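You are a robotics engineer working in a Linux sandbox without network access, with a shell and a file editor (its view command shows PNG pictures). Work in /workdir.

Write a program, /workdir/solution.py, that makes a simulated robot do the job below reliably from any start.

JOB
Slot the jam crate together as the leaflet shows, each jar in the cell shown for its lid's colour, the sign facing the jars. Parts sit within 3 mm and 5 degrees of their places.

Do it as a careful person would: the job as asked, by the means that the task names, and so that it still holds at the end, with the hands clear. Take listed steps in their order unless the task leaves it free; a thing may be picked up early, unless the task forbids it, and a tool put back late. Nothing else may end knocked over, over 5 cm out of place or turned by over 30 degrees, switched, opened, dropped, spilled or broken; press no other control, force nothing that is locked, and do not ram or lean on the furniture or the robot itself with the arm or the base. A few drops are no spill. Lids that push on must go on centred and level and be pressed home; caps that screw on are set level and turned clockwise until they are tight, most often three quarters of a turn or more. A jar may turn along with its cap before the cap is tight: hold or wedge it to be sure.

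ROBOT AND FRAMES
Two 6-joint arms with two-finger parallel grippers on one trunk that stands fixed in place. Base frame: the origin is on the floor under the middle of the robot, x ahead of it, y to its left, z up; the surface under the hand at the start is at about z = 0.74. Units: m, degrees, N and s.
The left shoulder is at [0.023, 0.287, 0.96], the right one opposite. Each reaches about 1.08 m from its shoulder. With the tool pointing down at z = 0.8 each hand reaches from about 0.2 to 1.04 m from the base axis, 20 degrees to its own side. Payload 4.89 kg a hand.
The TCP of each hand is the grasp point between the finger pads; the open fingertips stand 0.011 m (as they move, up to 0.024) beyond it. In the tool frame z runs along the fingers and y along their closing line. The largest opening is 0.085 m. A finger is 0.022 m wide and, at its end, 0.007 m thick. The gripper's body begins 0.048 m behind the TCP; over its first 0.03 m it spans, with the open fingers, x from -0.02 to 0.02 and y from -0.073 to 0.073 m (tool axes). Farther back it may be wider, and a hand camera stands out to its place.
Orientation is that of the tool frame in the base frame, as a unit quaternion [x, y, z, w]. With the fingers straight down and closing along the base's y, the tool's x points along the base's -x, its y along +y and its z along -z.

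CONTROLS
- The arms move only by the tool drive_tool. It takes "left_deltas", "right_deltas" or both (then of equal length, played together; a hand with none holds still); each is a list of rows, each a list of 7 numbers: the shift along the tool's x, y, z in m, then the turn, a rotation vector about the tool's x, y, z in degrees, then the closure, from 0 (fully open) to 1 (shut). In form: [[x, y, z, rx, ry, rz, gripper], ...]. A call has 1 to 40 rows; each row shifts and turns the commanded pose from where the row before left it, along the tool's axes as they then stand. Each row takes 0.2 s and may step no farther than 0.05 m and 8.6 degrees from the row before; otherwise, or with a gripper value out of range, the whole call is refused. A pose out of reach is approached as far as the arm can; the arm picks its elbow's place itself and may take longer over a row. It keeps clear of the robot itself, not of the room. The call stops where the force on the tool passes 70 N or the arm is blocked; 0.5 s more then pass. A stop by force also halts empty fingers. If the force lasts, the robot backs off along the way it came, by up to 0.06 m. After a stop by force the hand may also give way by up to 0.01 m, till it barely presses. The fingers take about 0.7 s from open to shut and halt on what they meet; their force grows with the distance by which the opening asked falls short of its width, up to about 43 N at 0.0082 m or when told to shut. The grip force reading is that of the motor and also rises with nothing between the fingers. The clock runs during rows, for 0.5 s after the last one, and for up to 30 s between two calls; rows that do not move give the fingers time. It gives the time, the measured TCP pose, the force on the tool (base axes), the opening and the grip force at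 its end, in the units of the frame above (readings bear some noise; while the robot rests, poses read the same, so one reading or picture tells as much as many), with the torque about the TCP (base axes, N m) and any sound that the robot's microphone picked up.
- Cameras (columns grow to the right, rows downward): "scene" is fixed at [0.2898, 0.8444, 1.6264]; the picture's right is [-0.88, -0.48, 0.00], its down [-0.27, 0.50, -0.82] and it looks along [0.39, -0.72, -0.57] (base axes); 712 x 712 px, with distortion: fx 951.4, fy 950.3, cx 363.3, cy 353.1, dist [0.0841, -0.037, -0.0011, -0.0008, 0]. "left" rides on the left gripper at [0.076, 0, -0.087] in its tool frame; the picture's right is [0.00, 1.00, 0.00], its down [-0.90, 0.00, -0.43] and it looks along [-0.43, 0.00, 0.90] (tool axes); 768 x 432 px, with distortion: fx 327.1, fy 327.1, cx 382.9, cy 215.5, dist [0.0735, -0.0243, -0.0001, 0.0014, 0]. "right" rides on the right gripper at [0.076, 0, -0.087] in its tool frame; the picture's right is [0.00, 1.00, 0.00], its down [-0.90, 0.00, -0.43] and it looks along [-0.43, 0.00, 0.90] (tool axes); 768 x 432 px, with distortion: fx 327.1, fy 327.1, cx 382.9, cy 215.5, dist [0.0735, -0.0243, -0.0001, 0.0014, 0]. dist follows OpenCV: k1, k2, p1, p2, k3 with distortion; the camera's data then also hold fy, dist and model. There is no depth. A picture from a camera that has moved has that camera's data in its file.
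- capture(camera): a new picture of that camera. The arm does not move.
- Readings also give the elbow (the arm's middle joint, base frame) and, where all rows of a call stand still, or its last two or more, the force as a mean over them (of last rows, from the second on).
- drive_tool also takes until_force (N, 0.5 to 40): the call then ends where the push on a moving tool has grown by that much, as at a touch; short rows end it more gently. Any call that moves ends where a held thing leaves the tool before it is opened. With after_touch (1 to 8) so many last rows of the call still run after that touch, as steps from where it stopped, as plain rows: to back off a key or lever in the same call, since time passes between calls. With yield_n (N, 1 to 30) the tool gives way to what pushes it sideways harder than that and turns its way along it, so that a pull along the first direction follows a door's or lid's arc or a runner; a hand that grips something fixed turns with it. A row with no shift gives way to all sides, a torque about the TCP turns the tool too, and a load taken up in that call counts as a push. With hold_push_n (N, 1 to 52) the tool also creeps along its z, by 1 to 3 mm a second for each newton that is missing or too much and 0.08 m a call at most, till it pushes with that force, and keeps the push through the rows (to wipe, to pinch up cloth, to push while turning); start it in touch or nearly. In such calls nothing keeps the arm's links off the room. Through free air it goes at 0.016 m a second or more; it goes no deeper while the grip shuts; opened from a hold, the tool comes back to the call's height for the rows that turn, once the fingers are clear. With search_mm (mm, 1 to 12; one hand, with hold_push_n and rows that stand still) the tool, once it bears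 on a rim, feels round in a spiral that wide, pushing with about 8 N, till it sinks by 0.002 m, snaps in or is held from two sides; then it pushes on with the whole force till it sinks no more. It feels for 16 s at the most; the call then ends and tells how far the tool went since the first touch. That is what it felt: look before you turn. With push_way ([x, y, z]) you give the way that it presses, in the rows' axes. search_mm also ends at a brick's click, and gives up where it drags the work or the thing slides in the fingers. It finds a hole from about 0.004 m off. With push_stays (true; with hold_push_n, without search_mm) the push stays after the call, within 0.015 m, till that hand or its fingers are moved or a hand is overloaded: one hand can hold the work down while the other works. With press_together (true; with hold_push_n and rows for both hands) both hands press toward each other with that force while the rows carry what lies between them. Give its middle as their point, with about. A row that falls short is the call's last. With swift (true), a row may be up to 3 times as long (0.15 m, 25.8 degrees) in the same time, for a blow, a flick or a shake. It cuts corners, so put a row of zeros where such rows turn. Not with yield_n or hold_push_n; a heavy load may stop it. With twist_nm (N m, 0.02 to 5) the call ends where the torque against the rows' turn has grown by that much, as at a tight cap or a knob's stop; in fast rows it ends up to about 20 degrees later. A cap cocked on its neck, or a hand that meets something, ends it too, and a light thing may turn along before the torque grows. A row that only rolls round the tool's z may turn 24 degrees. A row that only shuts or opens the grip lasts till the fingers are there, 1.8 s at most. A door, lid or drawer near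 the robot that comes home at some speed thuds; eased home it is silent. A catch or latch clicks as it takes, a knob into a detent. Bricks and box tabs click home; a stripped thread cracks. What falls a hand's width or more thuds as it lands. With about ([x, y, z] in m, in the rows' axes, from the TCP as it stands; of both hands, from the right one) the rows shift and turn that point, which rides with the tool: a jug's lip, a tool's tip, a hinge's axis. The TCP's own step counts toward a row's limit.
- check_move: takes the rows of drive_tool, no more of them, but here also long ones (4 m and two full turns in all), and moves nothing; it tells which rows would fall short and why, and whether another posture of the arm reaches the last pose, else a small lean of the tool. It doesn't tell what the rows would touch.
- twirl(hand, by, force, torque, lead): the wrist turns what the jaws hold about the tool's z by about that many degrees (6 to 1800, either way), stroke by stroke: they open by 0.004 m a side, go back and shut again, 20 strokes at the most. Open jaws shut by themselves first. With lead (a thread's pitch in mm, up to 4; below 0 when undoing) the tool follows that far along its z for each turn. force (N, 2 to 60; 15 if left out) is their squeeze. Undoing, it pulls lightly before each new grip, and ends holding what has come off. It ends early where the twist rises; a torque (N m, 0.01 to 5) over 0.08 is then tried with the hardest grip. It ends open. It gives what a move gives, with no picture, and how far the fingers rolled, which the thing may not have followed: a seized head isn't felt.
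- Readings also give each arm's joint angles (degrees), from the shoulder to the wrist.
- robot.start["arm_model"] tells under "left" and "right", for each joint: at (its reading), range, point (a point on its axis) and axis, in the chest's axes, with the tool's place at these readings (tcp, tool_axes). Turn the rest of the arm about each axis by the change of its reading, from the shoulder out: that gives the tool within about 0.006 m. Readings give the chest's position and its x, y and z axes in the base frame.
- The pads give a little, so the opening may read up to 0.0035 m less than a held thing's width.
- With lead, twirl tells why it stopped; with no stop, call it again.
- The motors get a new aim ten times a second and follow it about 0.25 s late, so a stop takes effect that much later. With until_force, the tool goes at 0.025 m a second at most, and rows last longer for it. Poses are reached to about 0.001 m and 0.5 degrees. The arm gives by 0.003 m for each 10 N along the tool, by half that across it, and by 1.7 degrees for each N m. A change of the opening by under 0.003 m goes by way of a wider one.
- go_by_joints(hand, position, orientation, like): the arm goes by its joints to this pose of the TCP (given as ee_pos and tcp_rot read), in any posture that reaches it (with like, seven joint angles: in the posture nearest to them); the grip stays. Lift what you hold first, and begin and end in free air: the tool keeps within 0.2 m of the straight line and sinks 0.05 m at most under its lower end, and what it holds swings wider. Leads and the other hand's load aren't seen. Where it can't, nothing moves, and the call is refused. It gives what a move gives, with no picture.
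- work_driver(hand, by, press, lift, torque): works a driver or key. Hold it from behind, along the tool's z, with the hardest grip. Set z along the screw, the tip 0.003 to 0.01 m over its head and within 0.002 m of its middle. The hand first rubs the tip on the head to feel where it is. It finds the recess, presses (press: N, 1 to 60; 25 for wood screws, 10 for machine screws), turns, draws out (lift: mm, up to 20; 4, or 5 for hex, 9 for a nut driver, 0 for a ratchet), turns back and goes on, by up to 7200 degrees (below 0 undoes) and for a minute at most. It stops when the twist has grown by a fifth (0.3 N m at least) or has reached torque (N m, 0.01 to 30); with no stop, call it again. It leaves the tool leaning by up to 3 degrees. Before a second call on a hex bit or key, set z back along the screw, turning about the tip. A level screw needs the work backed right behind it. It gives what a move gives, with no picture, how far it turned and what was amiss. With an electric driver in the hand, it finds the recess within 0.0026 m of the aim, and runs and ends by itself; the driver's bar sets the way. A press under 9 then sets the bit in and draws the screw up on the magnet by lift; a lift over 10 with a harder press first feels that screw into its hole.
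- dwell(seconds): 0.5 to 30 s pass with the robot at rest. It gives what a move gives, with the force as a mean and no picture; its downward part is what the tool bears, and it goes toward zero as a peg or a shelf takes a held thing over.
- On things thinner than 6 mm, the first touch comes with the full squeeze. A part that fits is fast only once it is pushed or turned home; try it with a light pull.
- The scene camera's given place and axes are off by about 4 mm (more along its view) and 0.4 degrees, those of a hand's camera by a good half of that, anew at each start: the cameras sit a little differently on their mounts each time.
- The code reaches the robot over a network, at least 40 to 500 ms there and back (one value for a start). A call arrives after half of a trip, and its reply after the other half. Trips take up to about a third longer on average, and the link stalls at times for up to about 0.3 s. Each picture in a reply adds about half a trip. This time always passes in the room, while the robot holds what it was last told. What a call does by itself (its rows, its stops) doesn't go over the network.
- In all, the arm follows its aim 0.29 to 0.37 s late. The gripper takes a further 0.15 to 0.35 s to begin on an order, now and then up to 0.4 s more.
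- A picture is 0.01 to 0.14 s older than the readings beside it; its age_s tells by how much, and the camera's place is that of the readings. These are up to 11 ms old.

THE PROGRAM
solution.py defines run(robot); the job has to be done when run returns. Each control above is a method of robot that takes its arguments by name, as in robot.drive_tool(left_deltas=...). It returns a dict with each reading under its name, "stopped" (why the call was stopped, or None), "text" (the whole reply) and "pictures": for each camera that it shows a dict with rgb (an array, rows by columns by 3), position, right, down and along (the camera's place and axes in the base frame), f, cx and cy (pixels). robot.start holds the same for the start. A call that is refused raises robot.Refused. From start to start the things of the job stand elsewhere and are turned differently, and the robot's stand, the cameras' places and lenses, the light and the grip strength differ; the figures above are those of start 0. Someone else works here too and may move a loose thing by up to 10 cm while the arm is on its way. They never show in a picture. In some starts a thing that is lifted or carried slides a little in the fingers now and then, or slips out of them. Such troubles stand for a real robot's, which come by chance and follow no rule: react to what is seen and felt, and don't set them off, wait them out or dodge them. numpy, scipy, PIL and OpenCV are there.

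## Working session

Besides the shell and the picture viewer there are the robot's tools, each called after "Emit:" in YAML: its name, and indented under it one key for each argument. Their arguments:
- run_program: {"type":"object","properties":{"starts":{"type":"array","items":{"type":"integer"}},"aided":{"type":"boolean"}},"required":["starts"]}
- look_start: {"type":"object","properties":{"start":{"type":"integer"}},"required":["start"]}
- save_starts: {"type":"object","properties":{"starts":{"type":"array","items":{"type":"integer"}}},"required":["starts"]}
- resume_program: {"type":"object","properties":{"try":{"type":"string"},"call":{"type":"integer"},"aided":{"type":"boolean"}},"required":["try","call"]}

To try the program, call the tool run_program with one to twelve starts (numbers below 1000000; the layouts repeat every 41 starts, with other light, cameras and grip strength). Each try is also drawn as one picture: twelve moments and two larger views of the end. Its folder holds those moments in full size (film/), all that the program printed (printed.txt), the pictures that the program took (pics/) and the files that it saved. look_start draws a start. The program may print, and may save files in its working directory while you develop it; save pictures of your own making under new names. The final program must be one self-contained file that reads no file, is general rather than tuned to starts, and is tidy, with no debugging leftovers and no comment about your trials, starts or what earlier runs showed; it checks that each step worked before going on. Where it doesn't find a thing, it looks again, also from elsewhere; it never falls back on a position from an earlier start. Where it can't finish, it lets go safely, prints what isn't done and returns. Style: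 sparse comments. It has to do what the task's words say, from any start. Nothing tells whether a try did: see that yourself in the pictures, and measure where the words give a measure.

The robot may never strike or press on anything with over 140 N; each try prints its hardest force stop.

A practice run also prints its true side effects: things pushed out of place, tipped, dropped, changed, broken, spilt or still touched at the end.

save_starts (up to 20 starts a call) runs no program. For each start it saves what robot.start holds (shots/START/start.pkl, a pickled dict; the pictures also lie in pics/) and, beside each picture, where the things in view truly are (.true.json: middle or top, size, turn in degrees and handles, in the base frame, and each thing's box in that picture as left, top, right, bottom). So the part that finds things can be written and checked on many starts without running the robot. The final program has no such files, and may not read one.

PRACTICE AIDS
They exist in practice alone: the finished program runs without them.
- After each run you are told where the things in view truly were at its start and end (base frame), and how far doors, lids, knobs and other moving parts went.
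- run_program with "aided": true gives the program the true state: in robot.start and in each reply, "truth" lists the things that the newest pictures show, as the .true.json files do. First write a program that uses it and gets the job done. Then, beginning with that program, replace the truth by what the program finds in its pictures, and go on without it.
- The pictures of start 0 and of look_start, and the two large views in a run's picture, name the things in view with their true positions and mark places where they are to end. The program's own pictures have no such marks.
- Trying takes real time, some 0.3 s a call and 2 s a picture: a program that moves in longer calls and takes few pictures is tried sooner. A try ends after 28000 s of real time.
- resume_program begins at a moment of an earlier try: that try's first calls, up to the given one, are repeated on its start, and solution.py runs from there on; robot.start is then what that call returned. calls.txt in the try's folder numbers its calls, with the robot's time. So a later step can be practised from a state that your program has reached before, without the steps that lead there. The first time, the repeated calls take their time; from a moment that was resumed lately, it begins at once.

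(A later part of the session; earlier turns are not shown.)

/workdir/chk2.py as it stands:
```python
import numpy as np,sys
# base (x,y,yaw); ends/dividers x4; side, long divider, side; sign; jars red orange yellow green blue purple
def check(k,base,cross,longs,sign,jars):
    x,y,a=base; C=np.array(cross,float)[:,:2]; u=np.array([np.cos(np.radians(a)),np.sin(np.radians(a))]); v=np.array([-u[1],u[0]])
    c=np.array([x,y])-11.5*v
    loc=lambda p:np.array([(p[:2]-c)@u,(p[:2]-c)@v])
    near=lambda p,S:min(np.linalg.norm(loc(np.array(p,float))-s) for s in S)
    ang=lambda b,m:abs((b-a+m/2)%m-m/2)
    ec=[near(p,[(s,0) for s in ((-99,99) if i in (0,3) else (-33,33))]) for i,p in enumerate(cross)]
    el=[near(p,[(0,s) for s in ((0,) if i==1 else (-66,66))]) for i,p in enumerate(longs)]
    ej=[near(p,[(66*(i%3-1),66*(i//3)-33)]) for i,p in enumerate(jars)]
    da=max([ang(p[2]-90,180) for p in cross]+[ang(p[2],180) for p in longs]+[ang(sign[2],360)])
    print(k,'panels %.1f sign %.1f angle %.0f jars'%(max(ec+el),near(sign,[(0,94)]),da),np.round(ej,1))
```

Emit:
run_program:
  starts: [90,91,93,95]

```text
start 90: the program ran to its end; ended at 873 s after 407 calls; force stops 0; side effects: none; picture: runs/025_start90/film.png
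truly, at the start (base frame, m): jam crate base middle [0.883, 0.015, 0.746], turned -89.0 degrees; crate end middle [0.724, 0.3, 0.773], turned -90.0 degrees; short divider middle [0.796, 0.3, 0.773], turned -90.0 degrees; short divider middle [0.832, 0.3, 0.773], turned -90.0 degrees; crate end middle [0.76, 0.3, 0.773], turned -90.0 degrees; crate side middle [0.868, 0.3, 0.768], turned -90.0 degrees; long divider middle [0.94, 0.3, 0.768], turned -90.0 degrees; crate side middle [0.904, 0.3, 0.768], turned -90.0 degrees; crate sign middle [0.976, 0.3, 0.817], turned -90.0 degrees; strawberry taster jar middle [0.676, -0.232, 0.778], turned 136.0 degrees; apricot taster jar middle [0.712, -0.086, 0.778], turned -141.0 degrees; lemon curd taster jar middle [0.963, -0.405, 0.782], turned 166.0 degrees; gooseberry taster jar middle [0.961, -0.507, 0.778], turned -35.0 degrees; bilberry taster jar middle [0.791, -0.349, 0.786], turned -43.0 degrees; damson taster jar middle [0.809, -0.165, 0.786], turned 162.0 degrees; taster jar board middle [0.864, -0.281, 0.744], turned -95.0 degrees
truly, at the end (base frame, m): jam crate base middle [0.825, 0.037, 0.746], turned -88.0 degrees; crate end middle [0.809, 0.135, 0.766], turned -178.0 degrees; short divider middle [0.814, 0.003, 0.766], turned -178.0 degrees; short divider middle [0.812, 0.069, 0.766], turned -178.0 degrees; crate end middle [0.817, -0.063, 0.766], turned -178.0 degrees; crate side middle [0.747, 0.034, 0.772], turned -88.0 degrees; long divider middle [0.813, 0.036, 0.772], turned -88.0 degrees; crate side middle [0.879, 0.038, 0.772], turned -88.0 degrees; crate sign middle [0.907, 0.04, 0.81], turned -88.0 degrees; strawberry taster jar middle [0.779, 0.102, 0.79], turned 153.0 degrees; apricot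 taster jar middle [0.781, 0.035, 0.79], turned -118.0 degrees; lemon curd taster jar middle [0.784, -0.031, 0.79], turned -161.0 degrees; gooseberry taster jar middle [0.843, 0.103, 0.79], turned 12.0 degrees; bilberry taster jar middle [0.846, 0.037, 0.79], turned -11.0 degrees; damson taster jar middle [0.849, -0.028, 0.79], turned 164.0 degrees
The crate is assembled and filled, and its sign is up.

start 91: the program ran to its end; ended at 984 s after 440 calls; force stops 0; side effects: none; picture: runs/025_start91/film.png
truly, at the start (base frame, m): jam crate base middle [0.74, 0.002, 0.746], turned -84.0 degrees; crate end middle [0.724, 0.3, 0.773], turned -90.0 degrees; short divider middle [0.796, 0.3, 0.773], turned -90.0 degrees; short divider middle [0.832, 0.3, 0.773], turned -90.0 degrees; crate end middle [0.76, 0.3, 0.773], turned -90.0 degrees; crate side middle [0.868, 0.3, 0.768], turned -90.0 degrees; long divider middle [0.94, 0.3, 0.768], turned -90.0 degrees; crate side middle [0.904, 0.3, 0.768], turned -90.0 degrees; crate sign middle [0.976, 0.3, 0.817], turned -90.0 degrees; strawberry taster jar middle [0.814, -0.364, 0.786], turned 77.0 degrees; apricot taster jar middle [0.714, -0.205, 0.778], turned -116.0 degrees; lemon curd taster jar middle [0.945, -0.44, 0.782], turned 178.0 degrees; gooseberry taster jar middle [0.688, -0.387, 0.778], turned 14.0 degrees; bilberry taster jar middle [0.823, -0.248, 0.786], turned 139.0 degrees; damson taster jar middle [1.085, -0.371, 0.778], turned 105.0 degrees
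truly, at the end (base frame, m): jam crate base middle [0.74, 0.002, 0.746], turned -84.0 degrees; crate end middle [0.719, 0.099, 0.766], turned -175.0 degrees; short divider middle [0.731, -0.032, 0.766], turned -175.0 degrees; short divider middle [0.725, 0.033, 0.766], turned -175.0 degrees; crate end middle [0.738, -0.098, 0.766], turned -175.0 degrees; crate side middle [0.663, -0.006, 0.772], turned -84.0 degrees; long divider middle [0.728, 0.001, 0.772], turned -85.0 degrees; crate side middle [0.794, 0.007, 0.772], turned -84.0 degrees; crate sign middle [0.822, 0.01, 0.81], turned -85.0 degrees; strawberry taster jar middle [0.69, 0.064, 0.79], turned 113.0 degrees; apricot taster jar middle [0.696, -0.002, 0.79], turned -96.0 degrees; lemon curd taster jar middle [0.702, -0.068, 0.79], turned -153.0 degrees; gooseberry taster jar middle [0.755, 0.071, 0.79], turned 49.0 degrees; bilberry taster jar middle [0.762, 0.004, 0.79], turned 159.0 degrees; damson taster jar middle [0.768, -0.062, 0.79], turned 141.0 degrees
The crate is assembled and filled, and its sign is up.

start 93: the program ran to its end; ended at 721 s after 344 calls; force stops 0; side effects: none; picture: runs/025_start93/film.png
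truly, at the start (base frame, m): jam crate base middle [0.849, -0.02, 0.746], turned -99.0 degrees; crate end middle [0.674, 0.25, 0.773], turned -90.0 degrees; short divider middle [0.746, 0.25, 0.773], turned -90.0 degrees; short divider middle [0.782, 0.25, 0.773], turned -90.0 degrees; crate end middle [0.71, 0.25, 0.773], turned -90.0 degrees; crate side middle [0.818, 0.25, 0.768], turned -90.0 degrees; long divider middle [0.89, 0.25, 0.768], turned -90.0 degrees; crate side middle [0.854, 0.25, 0.768], turned -90.0 degrees; crate sign middle [0.926, 0.25, 0.817], turned -90.0 degrees; strawberry taster jar middle [0.822, -0.215, 0.786], turned -81.0 degrees; apricot taster jar middle [0.721, -0.219, 0.786], turned -105.0 degrees; lemon curd taster jar middle [0.792, -0.491, 0.782], turned 55.0 degrees; gooseberry taster jar middle [0.664, -0.436, 0.778], turned -143.0 degrees; bilberry taster jar middle [0.936, -0.248, 0.778], turned -93.0 degrees; damson taster jar middle [0.626, -0.232, 0.778], turned 19.0 degrees; crate panel stand middle [0.8, 0.25, 0.753], turned -90.0 degrees
truly, at the end (base frame, m): jam crate base middle [0.78, -0.021, 0.746], turned -98.0 degrees; crate end middle [0.783, 0.079, 0.766], turned -8.0 degrees; short divider middle [0.764, -0.052, 0.766], turned -8.0 degrees; short divider middle [0.773, 0.014, 0.766], turned -8.0 degrees; crate end middle [0.755, -0.117, 0.766], turned -8.0 degrees; crate side middle [0.704, -0.01, 0.772], turned -98.0 degrees; long divider middle [0.769, -0.019, 0.772], turned -98.0 degrees; crate side middle [0.834, -0.028, 0.772], turned -98.0 degrees; crate sign middle [0.862, -0.032, 0.81], turned -98.0 degrees; strawberry taster jar middle [0.747, 0.051, 0.79], turned -59.0 degrees; apricot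 taster jar middle [0.737, -0.014, 0.79], turned -82.0 degrees; lemon curd taster jar middle [0.727, -0.08, 0.79], turned 94.0 degrees; gooseberry taster jar middle [0.811, 0.041, 0.79], turned -106.0 degrees; bilberry taster jar middle [0.803, -0.023, 0.79], turned -71.0 degrees; damson taster jar middle [0.792, -0.088, 0.79], turned 41.0 degrees; orange t-shirt middle [0.721, 0.511, 0.751], its own corners (two of the hem, then the upper outer ends) [[0.84, 0.535, 0.753], [0.838, 0.469, 0.749], [0.752, 0.441, 0.749], [0.753, 0.584, 0.751]], the middle of its top edge [0.846, 0.514, 0.748], 27% lying open
The crate is assembled and filled, and its sign is up.

start 95: the program ran to its end; ended at 974 s after 407 calls; force stops 0; side effects: none; picture: runs/025_start95/film.png
truly, at the start (base frame, m): jam crate base middle [0.895, -0.064, 0.746], turned -83.0 degrees; crate end middle [0.725, 0.229, 0.773], turned -90.0 degrees; short divider middle [0.797, 0.229, 0.773], turned -90.0 degrees; short divider middle [0.833, 0.229, 0.773], turned -90.0 degrees; crate end middle [0.761, 0.229, 0.773], turned -90.0 degrees; crate side middle [0.869, 0.229, 0.768], turned -90.0 degrees; long divider middle [0.941, 0.23, 0.768], turned -90.0 degrees; crate side middle [0.905, 0.23, 0.768], turned -90.0 degrees; crate sign middle [0.977, 0.23, 0.817], turned -90.0 degrees; strawberry taster jar middle [0.716, -0.244, 0.778], turned 9.0 degrees; apricot taster jar middle [0.665, -0.099, 0.778], turned -147.0 degrees; lemon curd taster jar middle [1.012, -0.568, 0.778], turned 62.0 degrees; gooseberry taster jar middle [0.929, -0.397, 0.786], turned 122.0 degrees; bilberry taster jar middle [0.684, -0.477, 0.778], turned 123.0 degrees; damson taster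 jar middle [0.945, -0.305, 0.786], turned 139.0 degrees; taster jar board middle [0.858, -0.395, 0.744], turned -89.0 degrees
truly, at the end (base frame, m): jam crate base middle [0.797, -0.056, 0.746], turned -82.0 degrees; crate end middle [0.772, 0.041, 0.766], turned 8.0 degrees; short divider middle [0.791, -0.09, 0.766], turned 9.0 degrees; short divider middle [0.781, -0.025, 0.766], turned 8.0 degrees; crate end middle [0.801, -0.155, 0.766], turned 9.0 degrees; crate side middle [0.721, -0.067, 0.772], turned -82.0 degrees; long divider middle [0.786, -0.057, 0.772], turned -82.0 degrees; crate side middle [0.852, -0.047, 0.772], turned -82.0 degrees; crate sign middle [0.879, -0.044, 0.81], turned -82.0 degrees; strawberry taster jar middle [0.745, 0.003, 0.79], turned 32.0 degrees; apricot taster jar middle [0.754, -0.063, 0.79], turned -139.0 degrees; lemon curd taster jar middle [0.763, -0.127, 0.79], turned 86.0 degrees; gooseberry taster jar middle [0.81, 0.013, 0.79], turned 146.0 degrees; bilberry taster jar middle [0.819, -0.052, 0.79], turned 161.0 degrees; damson taster jar middle [0.829, -0.118, 0.79], turned 148.0 degrees; orange t-shirt middle [0.771, 0.461, 0.751], its own corners (two of the hem, then the upper outer ends) [[0.89, 0.485, 0.753], [0.888, 0.419, 0.749], [0.802, 0.391, 0.749], [0.803, 0.534, 0.751]], the middle of its top edge [0.896, 0.464, 0.748], 27% lying open
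truly, parts that move: mailer left inner wall turns from 90 (shut) to 0 (open) degrees: 0 at the start, 0 to 0 on the way, 0 at the end
The crate is assembled and filled, and its sign is up.
```

```bash
cd /workdir; md5sum solution.py runs/02[345]_start*/solution.py | cut -c1-32 | uniq -c; python - <<'E'
from chk2 import *
check(90,(825,37,-88),[(809,135,-178),(814,3,-178),(812,69,-178),(817,-63,-178)],[(747,34,-88),(813,36,-88),(879,38,-88)],(907,40,-88),[(779,102),(781,35),(784,-31),(843,103),(846,37),(849,-28)])
check(91,(740,2,-84),[(719,99,-175),(731,-32,-175),(725,33,-175),(738,-98,-175)],[(663,-6,-84),(728,1,-85),(794,7,-84)],(822,10,-85),[(690,64),(696,-2),(702,-68),(755,71),(762,4),(768,-62)])
check(93,(780,-21,-98),[(783,79,-8),(764,-52,-8),(773,14,-8),(755,-117,-8)],[(704,-10,-98),(769,-19,-98),(834,-28,-98)],(862,-32,-98),[(747,51),(737,-14),(727,-80),(811,41),(803,-23),(792,-88)])
check(95,(797,-56,-82),[(772,41,8),(791,-90,9),(781,-25,8),(801,-155,9)],[(721,-67,-82),(786,-57,-82),(852,-47,-82)],(879,-44,-82),[(745,3),(754,-63),(763,-127),(810,13),(819,-52),(829,-118)])
E
ls runs/025_start91/pics | head -6; ls runs/025_start91/pics | wc -l; cat runs/025_start91/pics/$(ls runs/025_start91/pics | grep json | sed -n 8p) | head -c 900; echo; for d in runs/02[345]_start*; do echo $d $(grep -c capture $d/calls.txt) $(cat $d/printed.txt | head -3); done
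```

```text
     13 7473c609192e23e3bc2e8c71ba28d33d
90 panels 1.2 sign 0.5 angle 0 jars [1.  0.7 1.3 1.4 0.9 0.3]
91 panels 1.0 sign 0.6 angle 1 jars [1.5 0.7 0.7 1.2 0.7 0.7]
93 panels 0.8 sign 0.6 angle 0 jars [1.9 1.3 0.3 0.6 2.  1.4]
95 panels 1.8 sign 0.6 angle 1 jars [1.3 1.3 1.  1.1 1.2 1.6]
000_left.json
000_left.png
000_right.json
000_right.png
000_scene.json
000_scene.png
286
{"position": [0.6249, 0.0755, 0.9466], "right": [0.5891, 0.8081, -0.0031], "down": [0.6069, -0.4399, 0.662], "along": [0.5334, -0.3919, -0.7495], "f": 327.1, "cx": 382.9, "cy": 215.5, "fy": 327.1, "dist": [0.0735, -0.0243, -0.0001, 0.0014, 0], "model": "radial", "age_s": 0.111}
runs/023_start82 110 The crate is assembled and filled, and its sign is up.
runs/023_start83 123 The crate is assembled and filled, and its sign is up.
runs/023_start84 114 The crate is assembled and filled, and its sign is up.
runs/023_start85 112 The crate is assembled and filled, and its sign is up.
runs/024_start86 110 The crate is assembled and filled, and its sign is up.
runs/024_start87 110 The crate is assembled and filled, and its sign is up.
runs/024_start88 111 The crate is assembled and filled, and its sign is up.
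runs/024_start89 118 The crate is assembled and filled, and its sign is up.
runs/025_start90 129 The crate is assembled and filled, and its sign is up.
runs/025_start91 140 The crate is assembled and filled, and its sign is up.
runs/025_start93 110 The crate is assembled and filled, and its sign is up.
runs/025_start95 123 The crate is assembled and filled, and its sign is up.
```

```bash
cd /workdir && md5sum solution.py && ls runs | tail -20 && ls runs/025_start91 2>/dev/null | head; for d in runs/023_* runs/024_* runs/025_*; do echo "== $d"; cat $d/printed.txt | head -20; done
```

```text
7473c609192e23e3bc2e8c71ba28d33d  solution.py
018_start1
018_start11
018_start7
019_start11
020_start7
021_start14
021_start6
022_start14
023_start82
023_start83
023_start84
023_start85
024_start86
024_start87
024_start88
024_start89
025_start90
025_start91
025_start93
025_start95
calls.txt
film
film.png
pics
printed.txt
solution.py
== runs/023_start82
The crate is assembled and filled, and its sign is up.
== runs/023_start83
The crate is assembled and filled, and its sign is up.
== runs/023_start84
The crate is assembled and filled, and its sign is up.
== runs/023_start85
The crate is assembled and filled, and its sign is up.
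== runs/024_start86
The crate is assembled and filled, and its sign is up.
== runs/024_start87
The crate is assembled and filled, and its sign is up.
== runs/024_start88
The crate is assembled and filled, and its sign is up.
== runs/024_start89
The crate is assembled and filled, and its sign is up.
== runs/025_start90
The crate is assembled and filled, and its sign is up.
== runs/025_start91
The crate is assembled and filled, and its sign is up.
== runs/025_start93
The crate is assembled and filled, and its sign is up.
== runs/025_start95
The crate is assembled and filled, and its sign is up.
```

```bash
cd /workdir && head -5 runs/025_start91/calls.txt | cut -c1-400; wc -l runs/02[345]_*/calls.txt; ls runs/025_start91/pics | head; cat runs/025_start91/pics/$(ls runs/025_start91/pics | grep json | sed -n 5p)
```

```text
1 2.6 s drive_tool
2 6.5 s drive_tool
3 6.6 s capture
4 9.3 s drive_tool
5 9.3 s capture
  345 runs/023_start82/calls.txt
  388 runs/023_start83/calls.txt
  359 runs/023_start84/calls.txt
  351 runs/023_start85/calls.txt
  345 runs/024_start86/calls.txt
  350 runs/024_start87/calls.txt
  352 runs/024_start88/calls.txt
  382 runs/024_start89/calls.txt
  407 runs/025_start90/calls.txt
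  440 runs/025_start91/calls.txt
  344 runs/025_start93/calls.txt
  407 runs/025_start95/calls.txt
 4470 total
000_left.json
000_left.png
000_right.json
000_right.png
000_scene.json
000_scene.png
004_left.json
004_left.png
006_left.json
006_left.png
{"position": [0.6447, 0.0498, 1.2176], "right": [0.001, 1.0, 0.0009], "down": [0.9031, -0.0013, 0.4294], "along": [0.4294, 0.0004, -0.9031], "f": 327.1, "cx": 382.9, "cy": 215.5, "fy": 327.1, "dist": [0.0735, -0.0243, -0.0001, 0.0014, 0], "model": "radial", "age_s": 0.103}
```

```bash
cd /workdir && grep -n "^def \|^class \|    def " solution.py
```

```text
20:class Failure(Exception):
24:class Setback(Exception):
30:def pose(place=(0, 0, 0), axes=np.eye(3)):
37:def shift(x=0, y=0, z=0):
41:def turn(x=0, y=0, z=0):
47:def nudge(six):
51:def inverse(T):
55:def apply(T, points):
59:def unit(v):
63:def rotvec(T):
67:def tilt(T):
71:def heading(T):
75:def grid(*ranges):
79:def looking_down(x, y, z, yaw=180, lean=0):
84:def arm_state(side, T):
100:def reachable(side, T, spare=8):
105:def fingertip(opening):
109:def gripper(opening):
125:def ring(corners):
129:def rectangle(x0, x1, y0, y1, z):
133:class Solid:
136:    def __init__(self, name, boxes, lines, at=None):
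142:    def along_lines(self, spacing):
149:    def edges(self, eye):
152:    def distance(self, points):
157:    def hides(self, eye, points):
166:class Panel(Solid):
169:    def __init__(self, name, kind):
197:    def edges(self, eye):
204:def comb(half, notches):
209:class Jar:
215:    def __init__(self, colour, at=None):
221:    def edges(self, eye):
236:    def distance(self, points):
243:    def hides(self, eye, points):
256:def slab(name, x0, x1, y0, y1, thick, boxes=(), lines=()):
262:def make_base():
271:def make_rack():
276:def make_leaflet():
283:def together(main, others):
294:def clearance(points, radii, things):
308:class View:
311:    def __init__(self, picture, hand):
323:    def at(self):
326:    def project(self, points):
336:    def rays(self, pixels):
341:    def on_level(self, pixels, z):
345:    def sees(self, points, things=()):
354:    def covered(self):
363:    def colours(self, points):
369:def shadowed(eye, points, centres, radii):
375:def sample(image, pixels, how=cv2.INTER_LINEAR):
379:def slopes(rgb):
386:def edge_strength(gx, gy, nx, ny):
392:def edge_probes(thing, view, things):
403:def edge_peaks(view, pixels, normals, reach):
416:def consensus(J, offsets, weights, reach, prior):
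427:        def index(trials):
430:        def best(trials, count):
446:def align(thing, views, span, things=(), pivot=EYE4):
451:    def moved(step):
471:def match(thing, views, things=()):
482:def slide(panel, views, reach, things=()):
500:def scan(thing, view, z, yaws, count, cell=3.0):
529:def best_fit(thing, poses, views, span, things=()):
538:def fit_jar(jar, views, span, things=()):
552:def spot(thing, z, views, least, others=()):
562:def spot_leaflet(leaflet, views, things):
580:def calibrate(hand, base, views):
596:        def misses(x):
612:def hsv(colours):
616:def tinted(colours, name, saturated):
624:def lid_tint(jar, views, things=()):
636:class Clues:
639:    def __init__(self, view, things):
658:    def direction(steps):
661:    def support(self, points, tangents):
666:    def segments(self):
674:def lines_in_space(clues, place, count):
698:def panel_guesses(panel, views, things, place, seats):
712:    def best(groups, count):
721:def standing_jars(views, things):
740:def jar_guesses(jar, views, place):
753:def overlap(part, things):
761:def locate(part, views, things, place, seats):
770:    def fit(guess):
790:def face_sign(sign, views, things):
811:def between(start, goal, shares, axis=-UP, extra_turns=0):
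822:def paces(start, goal, step, angle=8):
826:def line(start, goal, step):
831:class Hand:
834:    def __init__(self, robot, side):
841:    def read(self, reply):
851:    def distance(self, points):
855:    def hides(self, eye, points):
858:    def look(self):
861:    def gap(self, T, things, opening=None, skip=0):
867:    def check_load(self):
873:    def drive(self, poses, **options):
890:    def move(self, goal, step=25, **options):
893:    def settle(self, goal):
906:    def open(self, opening):
911:    def shut(self):
915:    def room(self, T, things):
925:    def route(self, goal, things, extra_turns, detour):
954:    def travel(self, goal, things):
974:    def viewpoint(self, target, distance, things, way=-UP, yaw=None, sidelong=False):
1003:class Grips:
1006:    def __init__(self, poses, widths, costs):
1011:    def shunning(self, grip):
1016:    def __add__(self, other):
1020:def jar_grips():
1026:def face_grips(panel):
1043:def edge_grips(panel):
1060:def tab_grips(sign):
1074:def wide(width):
1079:def strain(side, T):
1084:def fitness(hand, T, width, things, rise):
1097:def best_goal(hand, grip, width, goals, things):
1106:def best_grip(hand, part, grips, goals, things, limit=np.inf):
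1126:def meeting(giver, taker, grip):
1153:def cross_seat(u):
1157:def long_seat(v):
1161:def cell_seat(row, column):
1169:def frame(holder):
1173:def seat_error(part, goals):
1183:class Job:
1184:    def __init__(self, robot):
1195:    def things(self, *without):
1199:    def contents(self, holder):
1202:    def other(self, hand):
1205:    def bearer(self, part):
1208:    def retire(self, hand):
1212:    def look_at(self, hand, target, distance, way=-UP, yaw=None):
1218:    def overview(self, hand, x, y, height=1130):
1227:    def spot_jars(self):
1240:    def survey(self, height):
1279:    def tune(self, hand):
1294:    def group(self, holder):
1299:    def shove(self, holder, at):
1304:    def sight(self, holder, views, span=5):
1314:    def side_view(self, hand):
1323:    def confirm(self, part, views, span, slotted=False):
1332:    def views_round(self, place):
1346:    def search(self, part):
1369:    def refind(self, holder):
1382:    def inspect(self, parts):
1395:    def lookout(self, hand, goal):
1406:    def grasp(self, hand, part, grip, width):
1449:    def take(self, part, holder, seats):
1472:    def can_grip(self, part, *without):
1476:    def rake(self, part):
1505:    def clear_round(self, part):
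1514:    def lift(self, hand, pull):
1527:    def let_go(self, hand):
1532:    def drag(self, hand, holder):
1541:    def hand_over(self, giver, holder, seats):
1570:    def put_down(self, hand):
1582:    def check_hold(self, hand, views):
1603:    def place(self, hand, holder, seat):
1611:        def tool(height, x=0.0, y=0.0):
1614:        def measure():
1623:        def height():
1657:    def wiggle(self, hand, way):
1668:    def release(self, hand, holder, at):
1687:    def seated(self, part, holder, seats, within=2.3):
1691:    def rests(self, part):
1701:    def over_table(self, points):
1709:    def free_spot(self, part, side, keep_out=()):
1726:    def deliver(self, hand, holder, seats, regrip):
1742:    def bring(self, part, holder, seats):
1767:    def book(self, part, holder, seats):
1774:    def better_stand(self):
1796:    def make_room(self):
1810:    def fit(self, steps):
1827:    def work(self):
1849:    def clear_hands(self):
1858:def run(robot):
```

```bash
cd /workdir && sed -n 1183,1867p solution.py
```

```text
class Job:
    def __init__(self, robot):
        self.left, self.right = self.hands = Hand(robot, "left"), Hand(robot, "right")
        self.base, self.rack, self.board = make_base(), make_rack(), slab("board", -130, 130, -90, 90, 8)
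        self.leaflet, self.panels = make_leaflet(), [Panel(*entry) for entry in PACKING]
        self.jars = [Jar(colour) for colour in HUES]
        self.holder = dict.fromkeys(self.panels, self.rack)
        cross, long, sign = self.panels[3::2]
        self.grips = {"cross": face_grips(cross) + edge_grips(cross), "long": face_grips(long) + edge_grips(long),
                      "sign": face_grips(sign) + tab_grips(sign), "jar": jar_grips()}
        self.done, self.overviews, self.stands = set(), [], {}

    def things(self, *without):
        everything = [self.base, self.rack, self.board, self.leaflet, *self.panels, *self.jars, *self.hands]
        return [t for t in everything if t.at is not None and not t.lost and t not in without]

    def contents(self, holder):
        return [part for part, where in self.holder.items() if where is holder]

    def other(self, hand):
        return self.left if hand is self.right else self.right

    def bearer(self, part):
        return next((hand for hand in self.hands if hand.load is part), None)

    def retire(self, hand):
        if paces(hand.at, hand.home, 60, 400) > 1:
            hand.travel(hand.home, self.things())

    def look_at(self, hand, target, distance, way=-UP, yaw=None):
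        hand.travel(hand.viewpoint(target, distance, self.things(), way, yaw), self.things())
        return hand.look()

    # ------------------------------------------------------------ finding things

    def overview(self, hand, x, y, height=1130):
        if np.linalg.norm(self.other(hand).at[:2, 3] - [x, y]) < 400:
            self.retire(self.other(hand))
        if not hand.load:
            hand.open(85)
        hand.travel(looking_down(x, y, height), self.things())
        self.overviews.append(hand.look())
        return self.overviews[-1]

    def spot_jars(self):
        """Finds the jars in the overviews by their shape and shares the lid colours out among them."""
        things = self.things(*self.jars, *self.hands)
        found = standing_jars(self.overviews, things)
        tints = [list(lid_tint(jar, self.overviews, things + found).values()) for jar in found]
        tints = np.reshape(tints, (-1, len(HUES)))
        for jar in self.jars:
            jar.at, jar.lost = None, True
        fits = np.array([match(jar, self.overviews, things + found) for jar in found])
        for i, k in zip(*linear_sum_assignment(tints * fits[:, None], maximize=True)):
            if tints[i, k] > (0.15 if len(found) == len(HUES) else 0.5):
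                self.jars[k].at, self.jars[k].lost = found[i].at, False

    def survey(self, height):
        self.overviews, self.rack.at, self.rack.lost = [], EYE4, False
        for panel, y in zip(self.panels, SLOTS):
            panel.at = shift(0, y, panel.depth)
        packed = together(self.rack, self.panels)
        in_rack = [panel.at for panel in self.panels]
        for thing in (packed, self.base, self.rack, *self.panels):
            thing.at = None
        self.retire(self.right)
        for x, y in LOOKOUTS[:5]:
            self.overview(self.left, x, y, height)
            if (len(self.overviews) > 1 and (packed.at is not None or spot(packed, TABLE + 8, self.overviews, 0.45))
                    and spot(self.base, TABLE + 12, self.overviews, 0.5, [packed])):
                break
        else:
            raise Setback("the base or the rack of panels was not found")
        self.rack.at = packed.at
        for panel, T in zip(self.panels, in_rack):
            panel.at = self.rack.at @ T
        spot_leaflet(self.leaflet, self.overviews, self.things(*self.hands))
        self.tune(self.left)
        self.sight(self.rack, self.overviews, 8)
        self.sight(self.rack, [self.look_at(self.left, self.rack.at[:3, 3], 300)], 4)
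        face_sign(self.panels[-1], self.overviews, self.things(*self.hands))
        for k, (x, y) in enumerate(LOOKOUTS[5:]):
            self.overview(self.right, x, y, height)
            if k >= 1 and self.board.at is None:
                spot(self.board, TABLE + 8, self.overviews[-2:], 0.48, [self.base, self.rack])
            if k >= 2:
                self.spot_jars()
                if not any(jar.lost for jar in self.jars):
                    break
        if self.leaflet.at is None:
            spot_leaflet(self.leaflet, self.overviews, self.things(*self.hands))
        self.tune(self.right)
        self.spot_jars()
        if self.board.at is not None:
            align(self.board, self.overviews, (7, 7, 0, 0, 0, 2), self.things(*self.hands))

    def tune(self, hand):
        """Calibrates a hand's camera on the base."""
        self.retire(self.other(hand))
        views = []
        for more in (((-80, 290, 0, 0), (-80, 220, 0.6, -70), (0, 230, 0.6, 0), (80, 220, 0.6, 70), (80, 200, 0, 0)),
                     ((40, 260, 0.3, 0), (-40, 260, 0.3, 0))):
            for yaw, distance, slant, bearing in more:
                centre = self.base.at[:3, 3]
                outward = np.degrees(np.arctan2(centre[1] - hand.home[1, 3], centre[0]))
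                way = slant * turn(z=outward + bearing)[:3, 0] - UP
                views.append(self.look_at(hand, centre, distance, way, outward + 180 + yaw))
            if calibrate(hand, self.base, views):
                return best_fit(self.base, self.base.at @ FLIPS, views, (1, 1, 0, 0, 0, 0.4))
        raise Setback(f"the camera of the {hand.name} could not be calibrated")

    def group(self, holder):
        """One model of a holder with its panels, and the things that may hide it."""
        panels = [part for part in self.contents(holder) if part.kind != "jar"]
        return together(holder, panels), self.things(holder, *panels)

    def shove(self, holder, at):
        change = at @ inverse(holder.at)
        for thing in (holder, *self.contents(holder)):
            thing.at = change @ thing.at

    def sight(self, holder, views, span=5):
        """Measures again where the base or the rack stands, with all that is in it."""
        group, things = self.group(holder)
        for size in (span, 25):
            group.at = holder.at
            if align(group, views, (size, size, 0, 0, 0, size / 3), things) > 0.4:
                return self.shove(holder, group.at)
        holder.lost = True
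        raise Setback(f"the {holder.name} is not where it was")

    def side_view(self, hand):
        """The other hand's picture, tied to the crate as this hand measured it; none if the crate is not seen."""
        view = self.other(hand).look()
        group, things = self.group(self.base)
        if align(group, [view], (5, 5, 4, 0, 0, 1), things) < 0.35:
            return []
        view.given = self.base.at @ inverse(group.at) @ view.given
        return [view]

    def confirm(self, part, views, span, slotted=False):
        """Measures a part near where it is thought to be; one in a slot can only shift along it."""
        before = part.at
        if (fit_jar if part.kind == "jar" else align)(part, views, span, self.things()) < 0.36:
            part.at, part.lost = before, not self.bearer(part)
            raise Setback(f"the {part.name} is not where it was")
        if slotted:
            part.at = before @ shift((inverse(before) @ part.at)[0, 3])

    def views_round(self, place):
        """Pictures of a place from above and from all sides."""
        hand = self.left if place[1] > -120 else self.right
        for each in self.hands:
            each.move(shift(z=max(0, 960 - each.at[2, 3])) @ each.aim, 15)
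        hand.open(85)
        self.retire(self.other(hand))
        ways = [-UP] + [0.6 * turn(z=bearing)[:3, 0] - UP for bearing in (0, 90, 180, -90)]
        views = [self.look_at(hand, np.array([*place[:2], TABLE + 25]), 370, way) for way in ways]
        for holder in (self.base, self.rack):
            if np.linalg.norm(holder.at[:2, 3] - place[:2]) < 220:
                self.sight(holder, views)
        return views

    def search(self, part):
        """Looks for a part round the place where it was last seen, then all over the table."""
        self.holder[part] = None
        places = [np.array([x, y, TABLE]) for x in (680, 920) for y in (-480, -220, 40, 300)]
        if part.at is not None:
            last = part.at[:3, 3]
            places = [last, last + [30, 30, 0]] + sorted(places, key=lambda p: np.linalg.norm(p - last))
        fits = [(0.4, None)]
        for place in places:
            views = self.views_round(place)
            for jar in self.jars:
                if not jar.lost and np.linalg.norm(jar.at[:2, 3] - place[:2]) < 130:
                    with contextlib.suppress(Setback):
                        self.confirm(jar, views, (12, 12, 3, 4, 4, 0))
            seats = [self.base.at @ T for T in SEATS[part.kind]] + list(self.rack.at @ shift(0, SLOTS, part.depth))
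            fits.append(locate(part, views, self.things(*self.hands), place, seats))
            if fits[-1][0] > (0.4 if part.kind == "jar" else 0.55):
                break
        found = max(fits, key=lambda f: f[0])[1]
        if found is None:
            raise Failure(f"the {part.name} was not found")
        part.at, part.lost = found, False

    def refind(self, holder):
        hand = self.right if self.right.load else self.left
        others = [t for t in (self.base, self.rack, hand.load) if t and t is not holder]
        self.retire(self.other(hand))
        if not hand.load:
            hand.open(85)
        for way in ((0.3, 0, -1), (0.3, 0.4, -1), (0.3, -0.4, -1)):
            view, group = self.look_at(hand, holder.at[:3, 3], 420, np.array(way)), self.group(holder)[0]
            if spot(group, holder.at[2, 3], [view], 0.45, others):
                holder.lost = False
                return self.shove(holder, group.at)
        raise Setback(f"the {holder.name} was not found")

    def inspect(self, parts):
        """Measures parts that stand together from all sides; those that do not show are lost."""
        views = self.views_round(np.mean([part.at[:3, 3] for part in parts], axis=0))
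        for part in parts:
            if part.kind == "long":
                slide(part, views, 75, self.things())
            elif part.kind == "sign":
                face_sign(part, views, self.things())
            with contextlib.suppress(Setback):
                self.confirm(part, views, (4, 4, 3, 3, 3, 0) if part.kind == "jar" else (3, 3, 4, 3, 2, 1))

    # ------------------------------------------------------------ handling things

    def lookout(self, hand, goal):
        """Where the free hand sees the face of a panel that the other brings to goal."""
        target = goal[:3, 3] - 15 * UP
        bearing = np.radians(np.arange(20, 111, 10)) * (1 if hand is self.left else -1)
        ways = np.c_[np.cos(bearing), np.sin(bearing), 0 * bearing]
        way = ways[np.argmax(abs(ways @ goal[:3, 1]))]
        keep_out = Solid("", [(-150, 150, -150, 150, 0, 600)], rectangle(-150, 150, -150, 150, 0) +
                         rectangle(-150, 150, -150, 150, 600), shift(*target[:2], TABLE))
        things = self.things(hand, hand.load) + [keep_out]
        return self.other(hand).viewpoint(target, 390, things, way - 0.85 * UP, sidelong=True)

    def grasp(self, hand, part, grip, width):
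        """Closes the hand on a part, checking before and after that the part is there."""
        holder, by_faces = self.holder.get(part), width < 10
        hand.open(wide(width))
        hand.travel(part.at @ grip @ shift(z=-50), self.things())
        views, planned = [hand.look()], part.at
        if holder:
            self.sight(holder, views)
        if part.kind == "jar":
            self.confirm(part, views, (8, 8, 2, 3, 3, 0))
            if seat_error(part, planned[None])[1] > 6:
                raise Setback(f"the {part.name} leans another way")
        elif by_faces:
            self.confirm(part, views, (4 * (part.kind != "long"), 2.5, 0, 0, 0, 1), slotted=bool(holder))
        else:
            self.confirm(part, views, (3, 0, 3, 0, 1.5, 0))
        goal, expected = part.at @ grip, part.at
        hand.settle(goal @ shift(z=-45))
        stopped = hand.move(goal, 5, until_force=6)
        try:
            if paces(hand.at, goal, 3 if stopped else 5, 3) > 1:
                part.lost = not self.bearer(part)
                raise Setback(f"the fingers did not get round the {part.name}")
            if part.kind == "jar":
                self.confirm(part, [hand.look()], (4, 4, 1, 1, 1, 0))
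                if seat_error(part, expected[None])[0] > 5.5:
                    raise Setback(f"the {part.name} has shifted")
            elif not by_faces:
                hand.settle(goal)
            hand.shut()
            if abs(hand.opening - width) > (2.5 if by_faces else 4 if part.kind == "jar" else 9):
                hand.open(wide(width))
                part.lost = not self.bearer(part)
                raise Setback(f"the {part.name} was not gripped")
        except Setback:
            if not by_faces and part.kind != "jar":
                self.grips[part.kind] = self.grips[part.kind].shunning(grip)
            hand.move(hand.aim @ shift(z=-50), 12)
            raise
        off = inverse(hand.at) @ part.at @ grip
        hand.load, hand.width, self.holder[part] = part, width, None
        hand.hold = nudge([off[0, 3], 0, off[2, 3], 0, rotvec(off)[1], 0]) @ inverse(grip)

    def take(self, part, holder, seats):
        """Picks the part up; gives the hand, and whether the grip is good only for a resting place."""
        hands = (self.right, self.left) if part.kind == "jar" else self.hands
        things, source = self.things(part, *self.hands), self.holder.get(part)
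        for aim, hand in itertools.product(("seat", "rest", "anywhere"), hands):
            where, places = self.rests(part) if aim == "rest" else (holder, seats)
            goals = None if aim == "anywhere" else frame(where) @ places
            limit = np.inf if goals is None else FIRM if where is self.base else FAIR
            grip, width = best_grip(hand, part, self.grips[part.kind], goals, things, limit)
            if grip is not None:
                if source is not self.rack or hand is self.right or holder is self.rack:
                    self.retire(self.other(hand))
                self.grasp(hand, part, grip, width)
                if source is self.rack:
                    self.drag(hand, source)
                self.lift(hand, 8 if source is self.base or part.kind == "jar" else 3)
                return hand, aim != "seat"
        try:
            self.rake(part) or self.clear_round(part)
        finally:
            part.lost = True
        raise Setback(f"the {part.name} cannot be gripped")

    def can_grip(self, part, *without):
< truncated lines 291-392 >
...     tool = pose(axes=hand.aim[:3, :3]) if part.kind == "jar" else looking_down(0, 0, 0, heading(hand.aim))
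            points = apply(tool @ hand.hold, part.skin)
            spot = self.free_spot(part, hand.side)[:3, 3] - [*points.mean(0)[:2], points[:, 2].min() - 40]
            hand.travel(shift(*spot) @ tool, self.things())
        if hand.load:
            hand.move(shift(z=TABLE - 20 - apply(part.at, part.skin)[:, 2].min()) @ hand.aim, 3, until_force=4)
        self.let_go(hand)

    def check_hold(self, hand, views):
        """Measures how the load lies in the fingers, in case it has slid."""
        part, pivot, results = hand.load, pose(inverse(hand.hold)[:3, 3]), []
        if part.kind == "jar":
            spans, pivot = ((2.5, 1, 2.5, 0, 2, 0), (7, 1, 7, 0, 6, 0), (6, 3, 6, 12, 14, 0)), inverse(hand.hold)
        elif hand.width > 10:
            spans = (3, 3, 2, 6, 1, 4), (10, 8, 4, 30, 1, 15)
        else:
            x = part.kind != "long"
            spans = (2.5 * x, 1, 2.5, 0, 2, 0.5), (12 * x, 1, 28, 0, 14, 0.5)
        for span, bonus in zip(spans, (0.03, 0, -0.05)):
            part.at = hand.at @ hand.hold
            results.append((align(part, views, span, self.things(), pivot) + bonus, part.at))
        quality, part.at = max(results, key=lambda r: r[0])
        if part.kind == "long" and len(views) > 1:
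            slide(part, views, 30, self.things())
            quality = align(part, views, (1, 0.5, 1, 0, 1, 0.3), self.things(), pivot)
        if quality > 0.3:
            hand.hold = inverse(hand.at) @ part.at
        part.at = hand.at @ hand.hold

    def place(self, hand, holder, seat):
        """Lowers the load to its seat (in the holder's frame, or the room's)."""
        part = hand.load
        is_jar, tabs = part.kind == "jar", holder is self.base and part.kind in ("cross", "sign")
        entry = 11 if tabs else {None: 0, self.rack: 18, self.base: 40}[holder]
        aside, watched = 12 if tabs else 0, holder is self.base and not is_jar
        rims = [] if is_jar else [(entry, 1)] + watched * [(entry if tabs else 19, 0)]

        def tool(height, x=0.0, y=0.0):
            return frame(holder) @ seat @ shift(x, y, height) @ inverse(hand.hold)

        def measure():
            views = [hand.look()]
            if holder:
                self.sight(holder, views)
            bare = together(self.base, [])
            if tabs and align(bare, views, (1, 1, 0, 0, 0, 0.4), self.things(holder)) > 0.45:
                self.shove(holder, bare.at)
            self.check_hold(hand, views + (self.side_view(hand) if watched else []))

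        def height():
            return hand.at[2, 3] - tool(0)[2, 3]

        free = self.other(hand)
        lookout = self.lookout(hand, holder.at @ seat) if watched else free.home
        moves = paces(free.at, lookout, 70, 25) > 1
        if moves:
            self.retire(free)
        hand.travel(tool(entry + (15 if is_jar else 32), y=aside), self.things())
        if moves and watched:
            free.open(85)
            free.travel(lookout, self.things())
        measure()
        for along in (0, 0, 3.5, -3.5, 7, -7) if part.kind == "long" else (0, 0, 0, 0):
            if not is_jar:
                hand.move(tool(entry + 6, along, aside), 5, until_force=5)
                measure()
            hand.settle(tool(entry + 4, along))
            hand.move(tool(-4, along), 2.5 if is_jar else 1.5, until_force=3 if is_jar else 5)
            for level, axis in rims:
                if abs(height() - level) < 5:
                    self.wiggle(hand, (holder.at @ seat)[:3, axis])
                    hand.move(shift(z=-height() - 4) @ hand.aim, 1.5, until_force=5)
            if height() > 3:
                measure()
            if height() < 3:
                break
            hand.move(shift(z=entry + 6 - height()) @ hand.aim, 8)
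        else:
            raise Setback(f"the {part.name} does not go in")
        if watched:
            hand.move(shift(z=-8) @ hand.aim, 1, until_force=12)
        return tool(0) @ hand.hold

    def wiggle(self, hand, way):
        """Feels for the slot to and fro, pushing lightly."""
        push = (hand.aim[:3, :3].T @ -UP).tolist()
        start = hand.aim
        for first, last in ((0, 1.2), (1.2, -1.2), (-1.2, 2.8), (2.8, -2.8)):
            step = np.sign(last - first) * 0.3
            hand.drive([shift(*way * s) @ hand.aim for s in np.arange(step, last - first + step / 2, step)],
                       hold_push_n=4, push_way=push)
            if start[2, 3] - hand.at[2, 3] > 2.5:
                return

    def release(self, hand, holder, at):
        part = hand.load
        hand.open(hand.width + (9 if part.kind == "jar" else 12))
        part.at, self.holder[part] = at, holder
        hand.move(hand.aim @ shift(z=-55), 12)
        views = [hand.look()]
        if holder:
            self.sight(holder, views)
        if part.kind == "jar":
            self.confirm(part, views, (4, 4, 2, 2, 2, 0))
        elif holder is self.base:
            views += self.side_view(hand)
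            slide(part, views, 75, self.things())
            self.confirm(part, views, (2, 3, 4, 3, 2, 1))
        elif part.kind == "long":
            self.inspect([part])
        else:
            self.confirm(part, views, (4, 3, 0, 0, 0, 1), slotted=True)

    def seated(self, part, holder, seats, within=2.3):
        distance, angle = seat_error(part, frame(holder) @ seats)
        return not part.lost and distance < (within if holder is self.base else 12) and angle < 4.5

    def rests(self, part):
        """Where a part can be set down to be gripped anew."""
        if part.kind == "jar":
            return None, self.free_spot(part, "right") @ shift(z=part.depth) @ SPINS
        slots = shift(0, SLOTS, part.depth)
        free = clearance(apply(self.rack.at @ slots, part.skin), 0, self.things(part, self.rack, *self.hands)) > 7
        if not free.any():
            raise Setback(f"no free slot for the {part.name}")
        return self.rack, (slots[free, None] @ FLIPS).reshape(-1, 4, 4)

    def over_table(self, points):
        """Which points have wood under them in one of the overviews."""
        wood, points = np.zeros(len(points), bool), points * [1, 1, 0] + TABLE * UP
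        for view in self.overviews:
            hue, saturation, _ = hsv(view.colours(points)).T
            wood |= view.sees(points) & (abs(hue - 36) < 20) & (saturation > 0.22)
        return wood

    def free_spot(self, part, side, keep_out=()):
        """The nearest level place on the table or the board that has room for the part."""
        x, y = grid(np.arange(*TABLE_AREA[:2], 10), np.arange(*TABLE_AREA[2:], 10))
        a, radius = np.radians(np.arange(0, 360, 30)), part.skin[:, 0].max()
        places = np.c_[x, y, 0 * x + TABLE][reachable(side, looking_down(x, y, TABLE + 120, 90), 30)]
        rim = (places[:, None] + max(60, radius) * np.c_[np.cos(a), np.sin(a), 0 * a]).reshape(-1, 3)
        places = places[self.over_table(rim).reshape(-1, len(a)).all(1)]
        things = [*self.things(part, self.board, *self.hands), *keep_out]
        good = np.min([t.distance(places + 10 * UP) for t in things], axis=0) > max(65, radius + 10)
        if self.board.at is not None:
            edge = (abs(apply(inverse(self.board.at), places)[:, :2]) - self.board.high[0, :2]).max(1)
            places[edge < 0, 2] += 8
            good &= abs(edge) > 36
        if not good.any():
            raise Setback(f"no free place for the {part.name}")
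        return shift(*min(places[good], key=lambda p: np.linalg.norm(p - part.at[:3, 3])))

    def deliver(self, hand, holder, seats, regrip):
        """Takes the load to its seat, else to a resting place, else to the other hand."""
        part = hand.load
        for direct in (False,) if regrip else (True, False):
            where, places = (holder, seats) if direct else self.rests(part)
            things = self.things(part, *self.hands)
            cost, k = best_goal(hand, inverse(hand.hold), hand.width, frame(where) @ places, things)
            if cost < np.inf:
                at = self.place(hand, where, places[k])
                if where is self.base and part.kind == "cross":
                    at = self.drag(hand, where) @ at
                return self.release(hand, where, at)
        if part.kind == "jar":
            raise Setback(f"the {part.name} cannot be set down")
        self.hand_over(hand, holder, seats)

    def bring(self, part, holder, seats):
        """Works on a part until it is seen to sit in one of the seats."""
        failures, trouble = 0, None
        for _ in range(14):
            try:
                for thing in (self.base, self.rack):
                    if thing.lost:
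                        self.refind(thing)
                        failures = 0
                hand, regrip = self.bearer(part), failures > 0
                if hand and failures > 1:
                    self.put_down(hand)
                if not self.bearer(part):
                    failures = 0
                    if part.lost:
                        self.search(part)
                    if self.seated(part, holder, seats):
                        return self.book(part, holder, seats)
                    hand, regrip = self.take(part, holder, seats)
                self.deliver(hand, holder, seats, regrip)
                failures = 0
            except Setback as setback:
                failures, trouble = failures + 1, setback
        raise Failure(f"the {part.name} could not be put in place: {trouble}")

    def book(self, part, holder, seats):
        self.holder[part] = holder
        if holder is self.base and part.kind != "jar":
            part.at = min(holder.at @ seats, key=lambda T: paces(T, part.at, 1))

    # ------------------------------------------------------------ the order of work

    def better_stand(self):
        """The smallest move of the base that brings every place within easy reach, and the jars in its way."""
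        seats = np.array([*SEATS["cross"][::3], *SEATS["long"][::2], *SIGN_SEAT])
        lean, yaw = grid((-20, 0, 20), (0, 180))
        panel_tools = seats[:, None] @ looking_down(0, 0, 35, yaw, lean)
        lean, yaw = grid((-21, 0, 21), np.arange(0, 360, 30))
        cells = np.array([cell_seat(row, column)[0] for row in (0, 1) for column in (0, 2)])
        tools = {"left": panel_tools, "right": cells[:, None] @ looking_down(0, 0, 70, yaw, lean)}
        rim = apply(self.base.at, self.base.skin)
        fixed = [t for t in (self.rack, self.board) if t.at is not None]
        least = [min(t.distance(rim).min() - 1, 20) for t in fixed]
        options = []
        for dx, dy in zip(*grid(np.arange(0, -201, -10), np.arange(-80, 81, 10))):
            at = shift(dx, dy) @ self.base.at
            if all(reachable(side, at @ T, 12).any(1).all() for side, T in tools.items()):
                swept = np.concatenate([rim + [dx * s, dy * s, 0] for s in np.linspace(0, 1, 6)])
                if all(t.distance(swept).min() >= gap for t, gap in zip(fixed, least)):
                    jars = [jar for jar in self.jars
                            if (dx or dy) and not jar.lost and jar.distance(swept + 10 * UP).min() < 25]
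                    options.append((np.hypot(dx, dy) + 70 * len(jars), shift(dx, dy), jars))
        return min(options, key=lambda o: o[0])[1:] if options else (EYE4, [])

    def make_room(self):
        """Chooses where the rack and the base are to stand, and moves the jars that are in the way."""
        lean, yaw = grid(np.arange(-40, 41, 10), (0, 180))
        sign_tools = self.panels[-1].at @ looking_down(0, 0, 14, yaw, lean)
        pull = next((x for x in (0, -15, -25) if reachable("left", shift(x) @ sign_tools, 12).any()), -32)
        if pull:
            self.stands[self.rack] = shift(pull) @ self.rack.at
        change, in_the_way = self.better_stand()
        self.stands[self.base] = change @ self.base.at
        lane = [Solid("", [(-118, 118, -85, 108, -12, 0)], self.base.lines, T)
                for T in line(self.base.at, self.stands[self.base], 40)]
        for jar in in_the_way:
            self.bring(jar, None, self.free_spot(jar, "right", lane) @ shift(z=jar.depth) @ SPINS)

    def fit(self, steps):
        """Does the steps, looks at the result from all sides and mends what is out of place."""
        for _ in range(3):
            for part, seats in steps:
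                self.bring(part, self.base, seats)
                self.done.add(part)
            self.inspect([part for part, _ in steps])
            for part, seats in steps:
                if self.seated(part, self.base, seats, 2.8):
                    self.book(part, self.base, seats)
                else:
                    self.done.discard(part)
            steps = [step for step in steps if step[0] not in self.done]
            if not steps:
                return
        raise Failure("some parts do not stay in place")

    def work(self):
        for height in (1130, 1080, 1160):
            with contextlib.suppress(Setback):
                self.survey(height)
                break
        else:
            raise Failure("the base and the rack of panels could not be made out")
        ends, dividers, sides, (spine, sign) = (self.panels[k:k + 2] for k in (0, 2, 4, 6))
        self.make_room()
        near = 1 if self.base.at[:2, 0] @ ([50, 480] - self.base.at[:2, 3]) > 0 else -1
        crosses = [(part, cross_seat(u * near)) for part, u in zip(ends + dividers, (99, -99, -33, 33))]
        for part, seats in crosses:
            self.bring(part, self.base, seats)
            self.done.add(part)
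        self.stands.pop(self.base)
        self.bring(sign, self.rack, shift(0, SLOTS[0], sign.depth) @ FLIPS)  # it overhangs the long panels
        self.fit(crosses + [(spine, long_seat(0)), (sides[0], long_seat(-66)), (sides[1], long_seat(66))])
        by_colour = {jar.colour: jar for jar in self.jars}
        columns = (0, 1, 2) if self.base.at[:2, 0] @ (self.right.home - self.base.at)[:2, 3] > 0 else (2, 1, 0)
        self.fit([(by_colour[PLAN[row][column]], cell_seat(row, column)) for row in (0, 1) for column in columns]
                 + [(sign, SIGN_SEAT)])

    def clear_hands(self):
        for hand in sorted(self.hands, key=lambda h: not h.load):
            with contextlib.suppress(Setback, hand.robot.Refused):
                if hand.load:
                    self.put_down(hand)
            with contextlib.suppress(Setback, hand.robot.Refused):
                self.retire(hand)


def run(robot):
    job = Job(robot)
    try:
        job.work()
        print("The crate is assembled and filled, and its sign is up.")
    except (Failure, Setback, robot.Refused) as trouble:
        print(f"Stopped: {trouble}.")
        print("Not in place:", ", ".join(part.name for part in job.panels + job.jars if part not in job.done))
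    finally:
        job.clear_hands()
```

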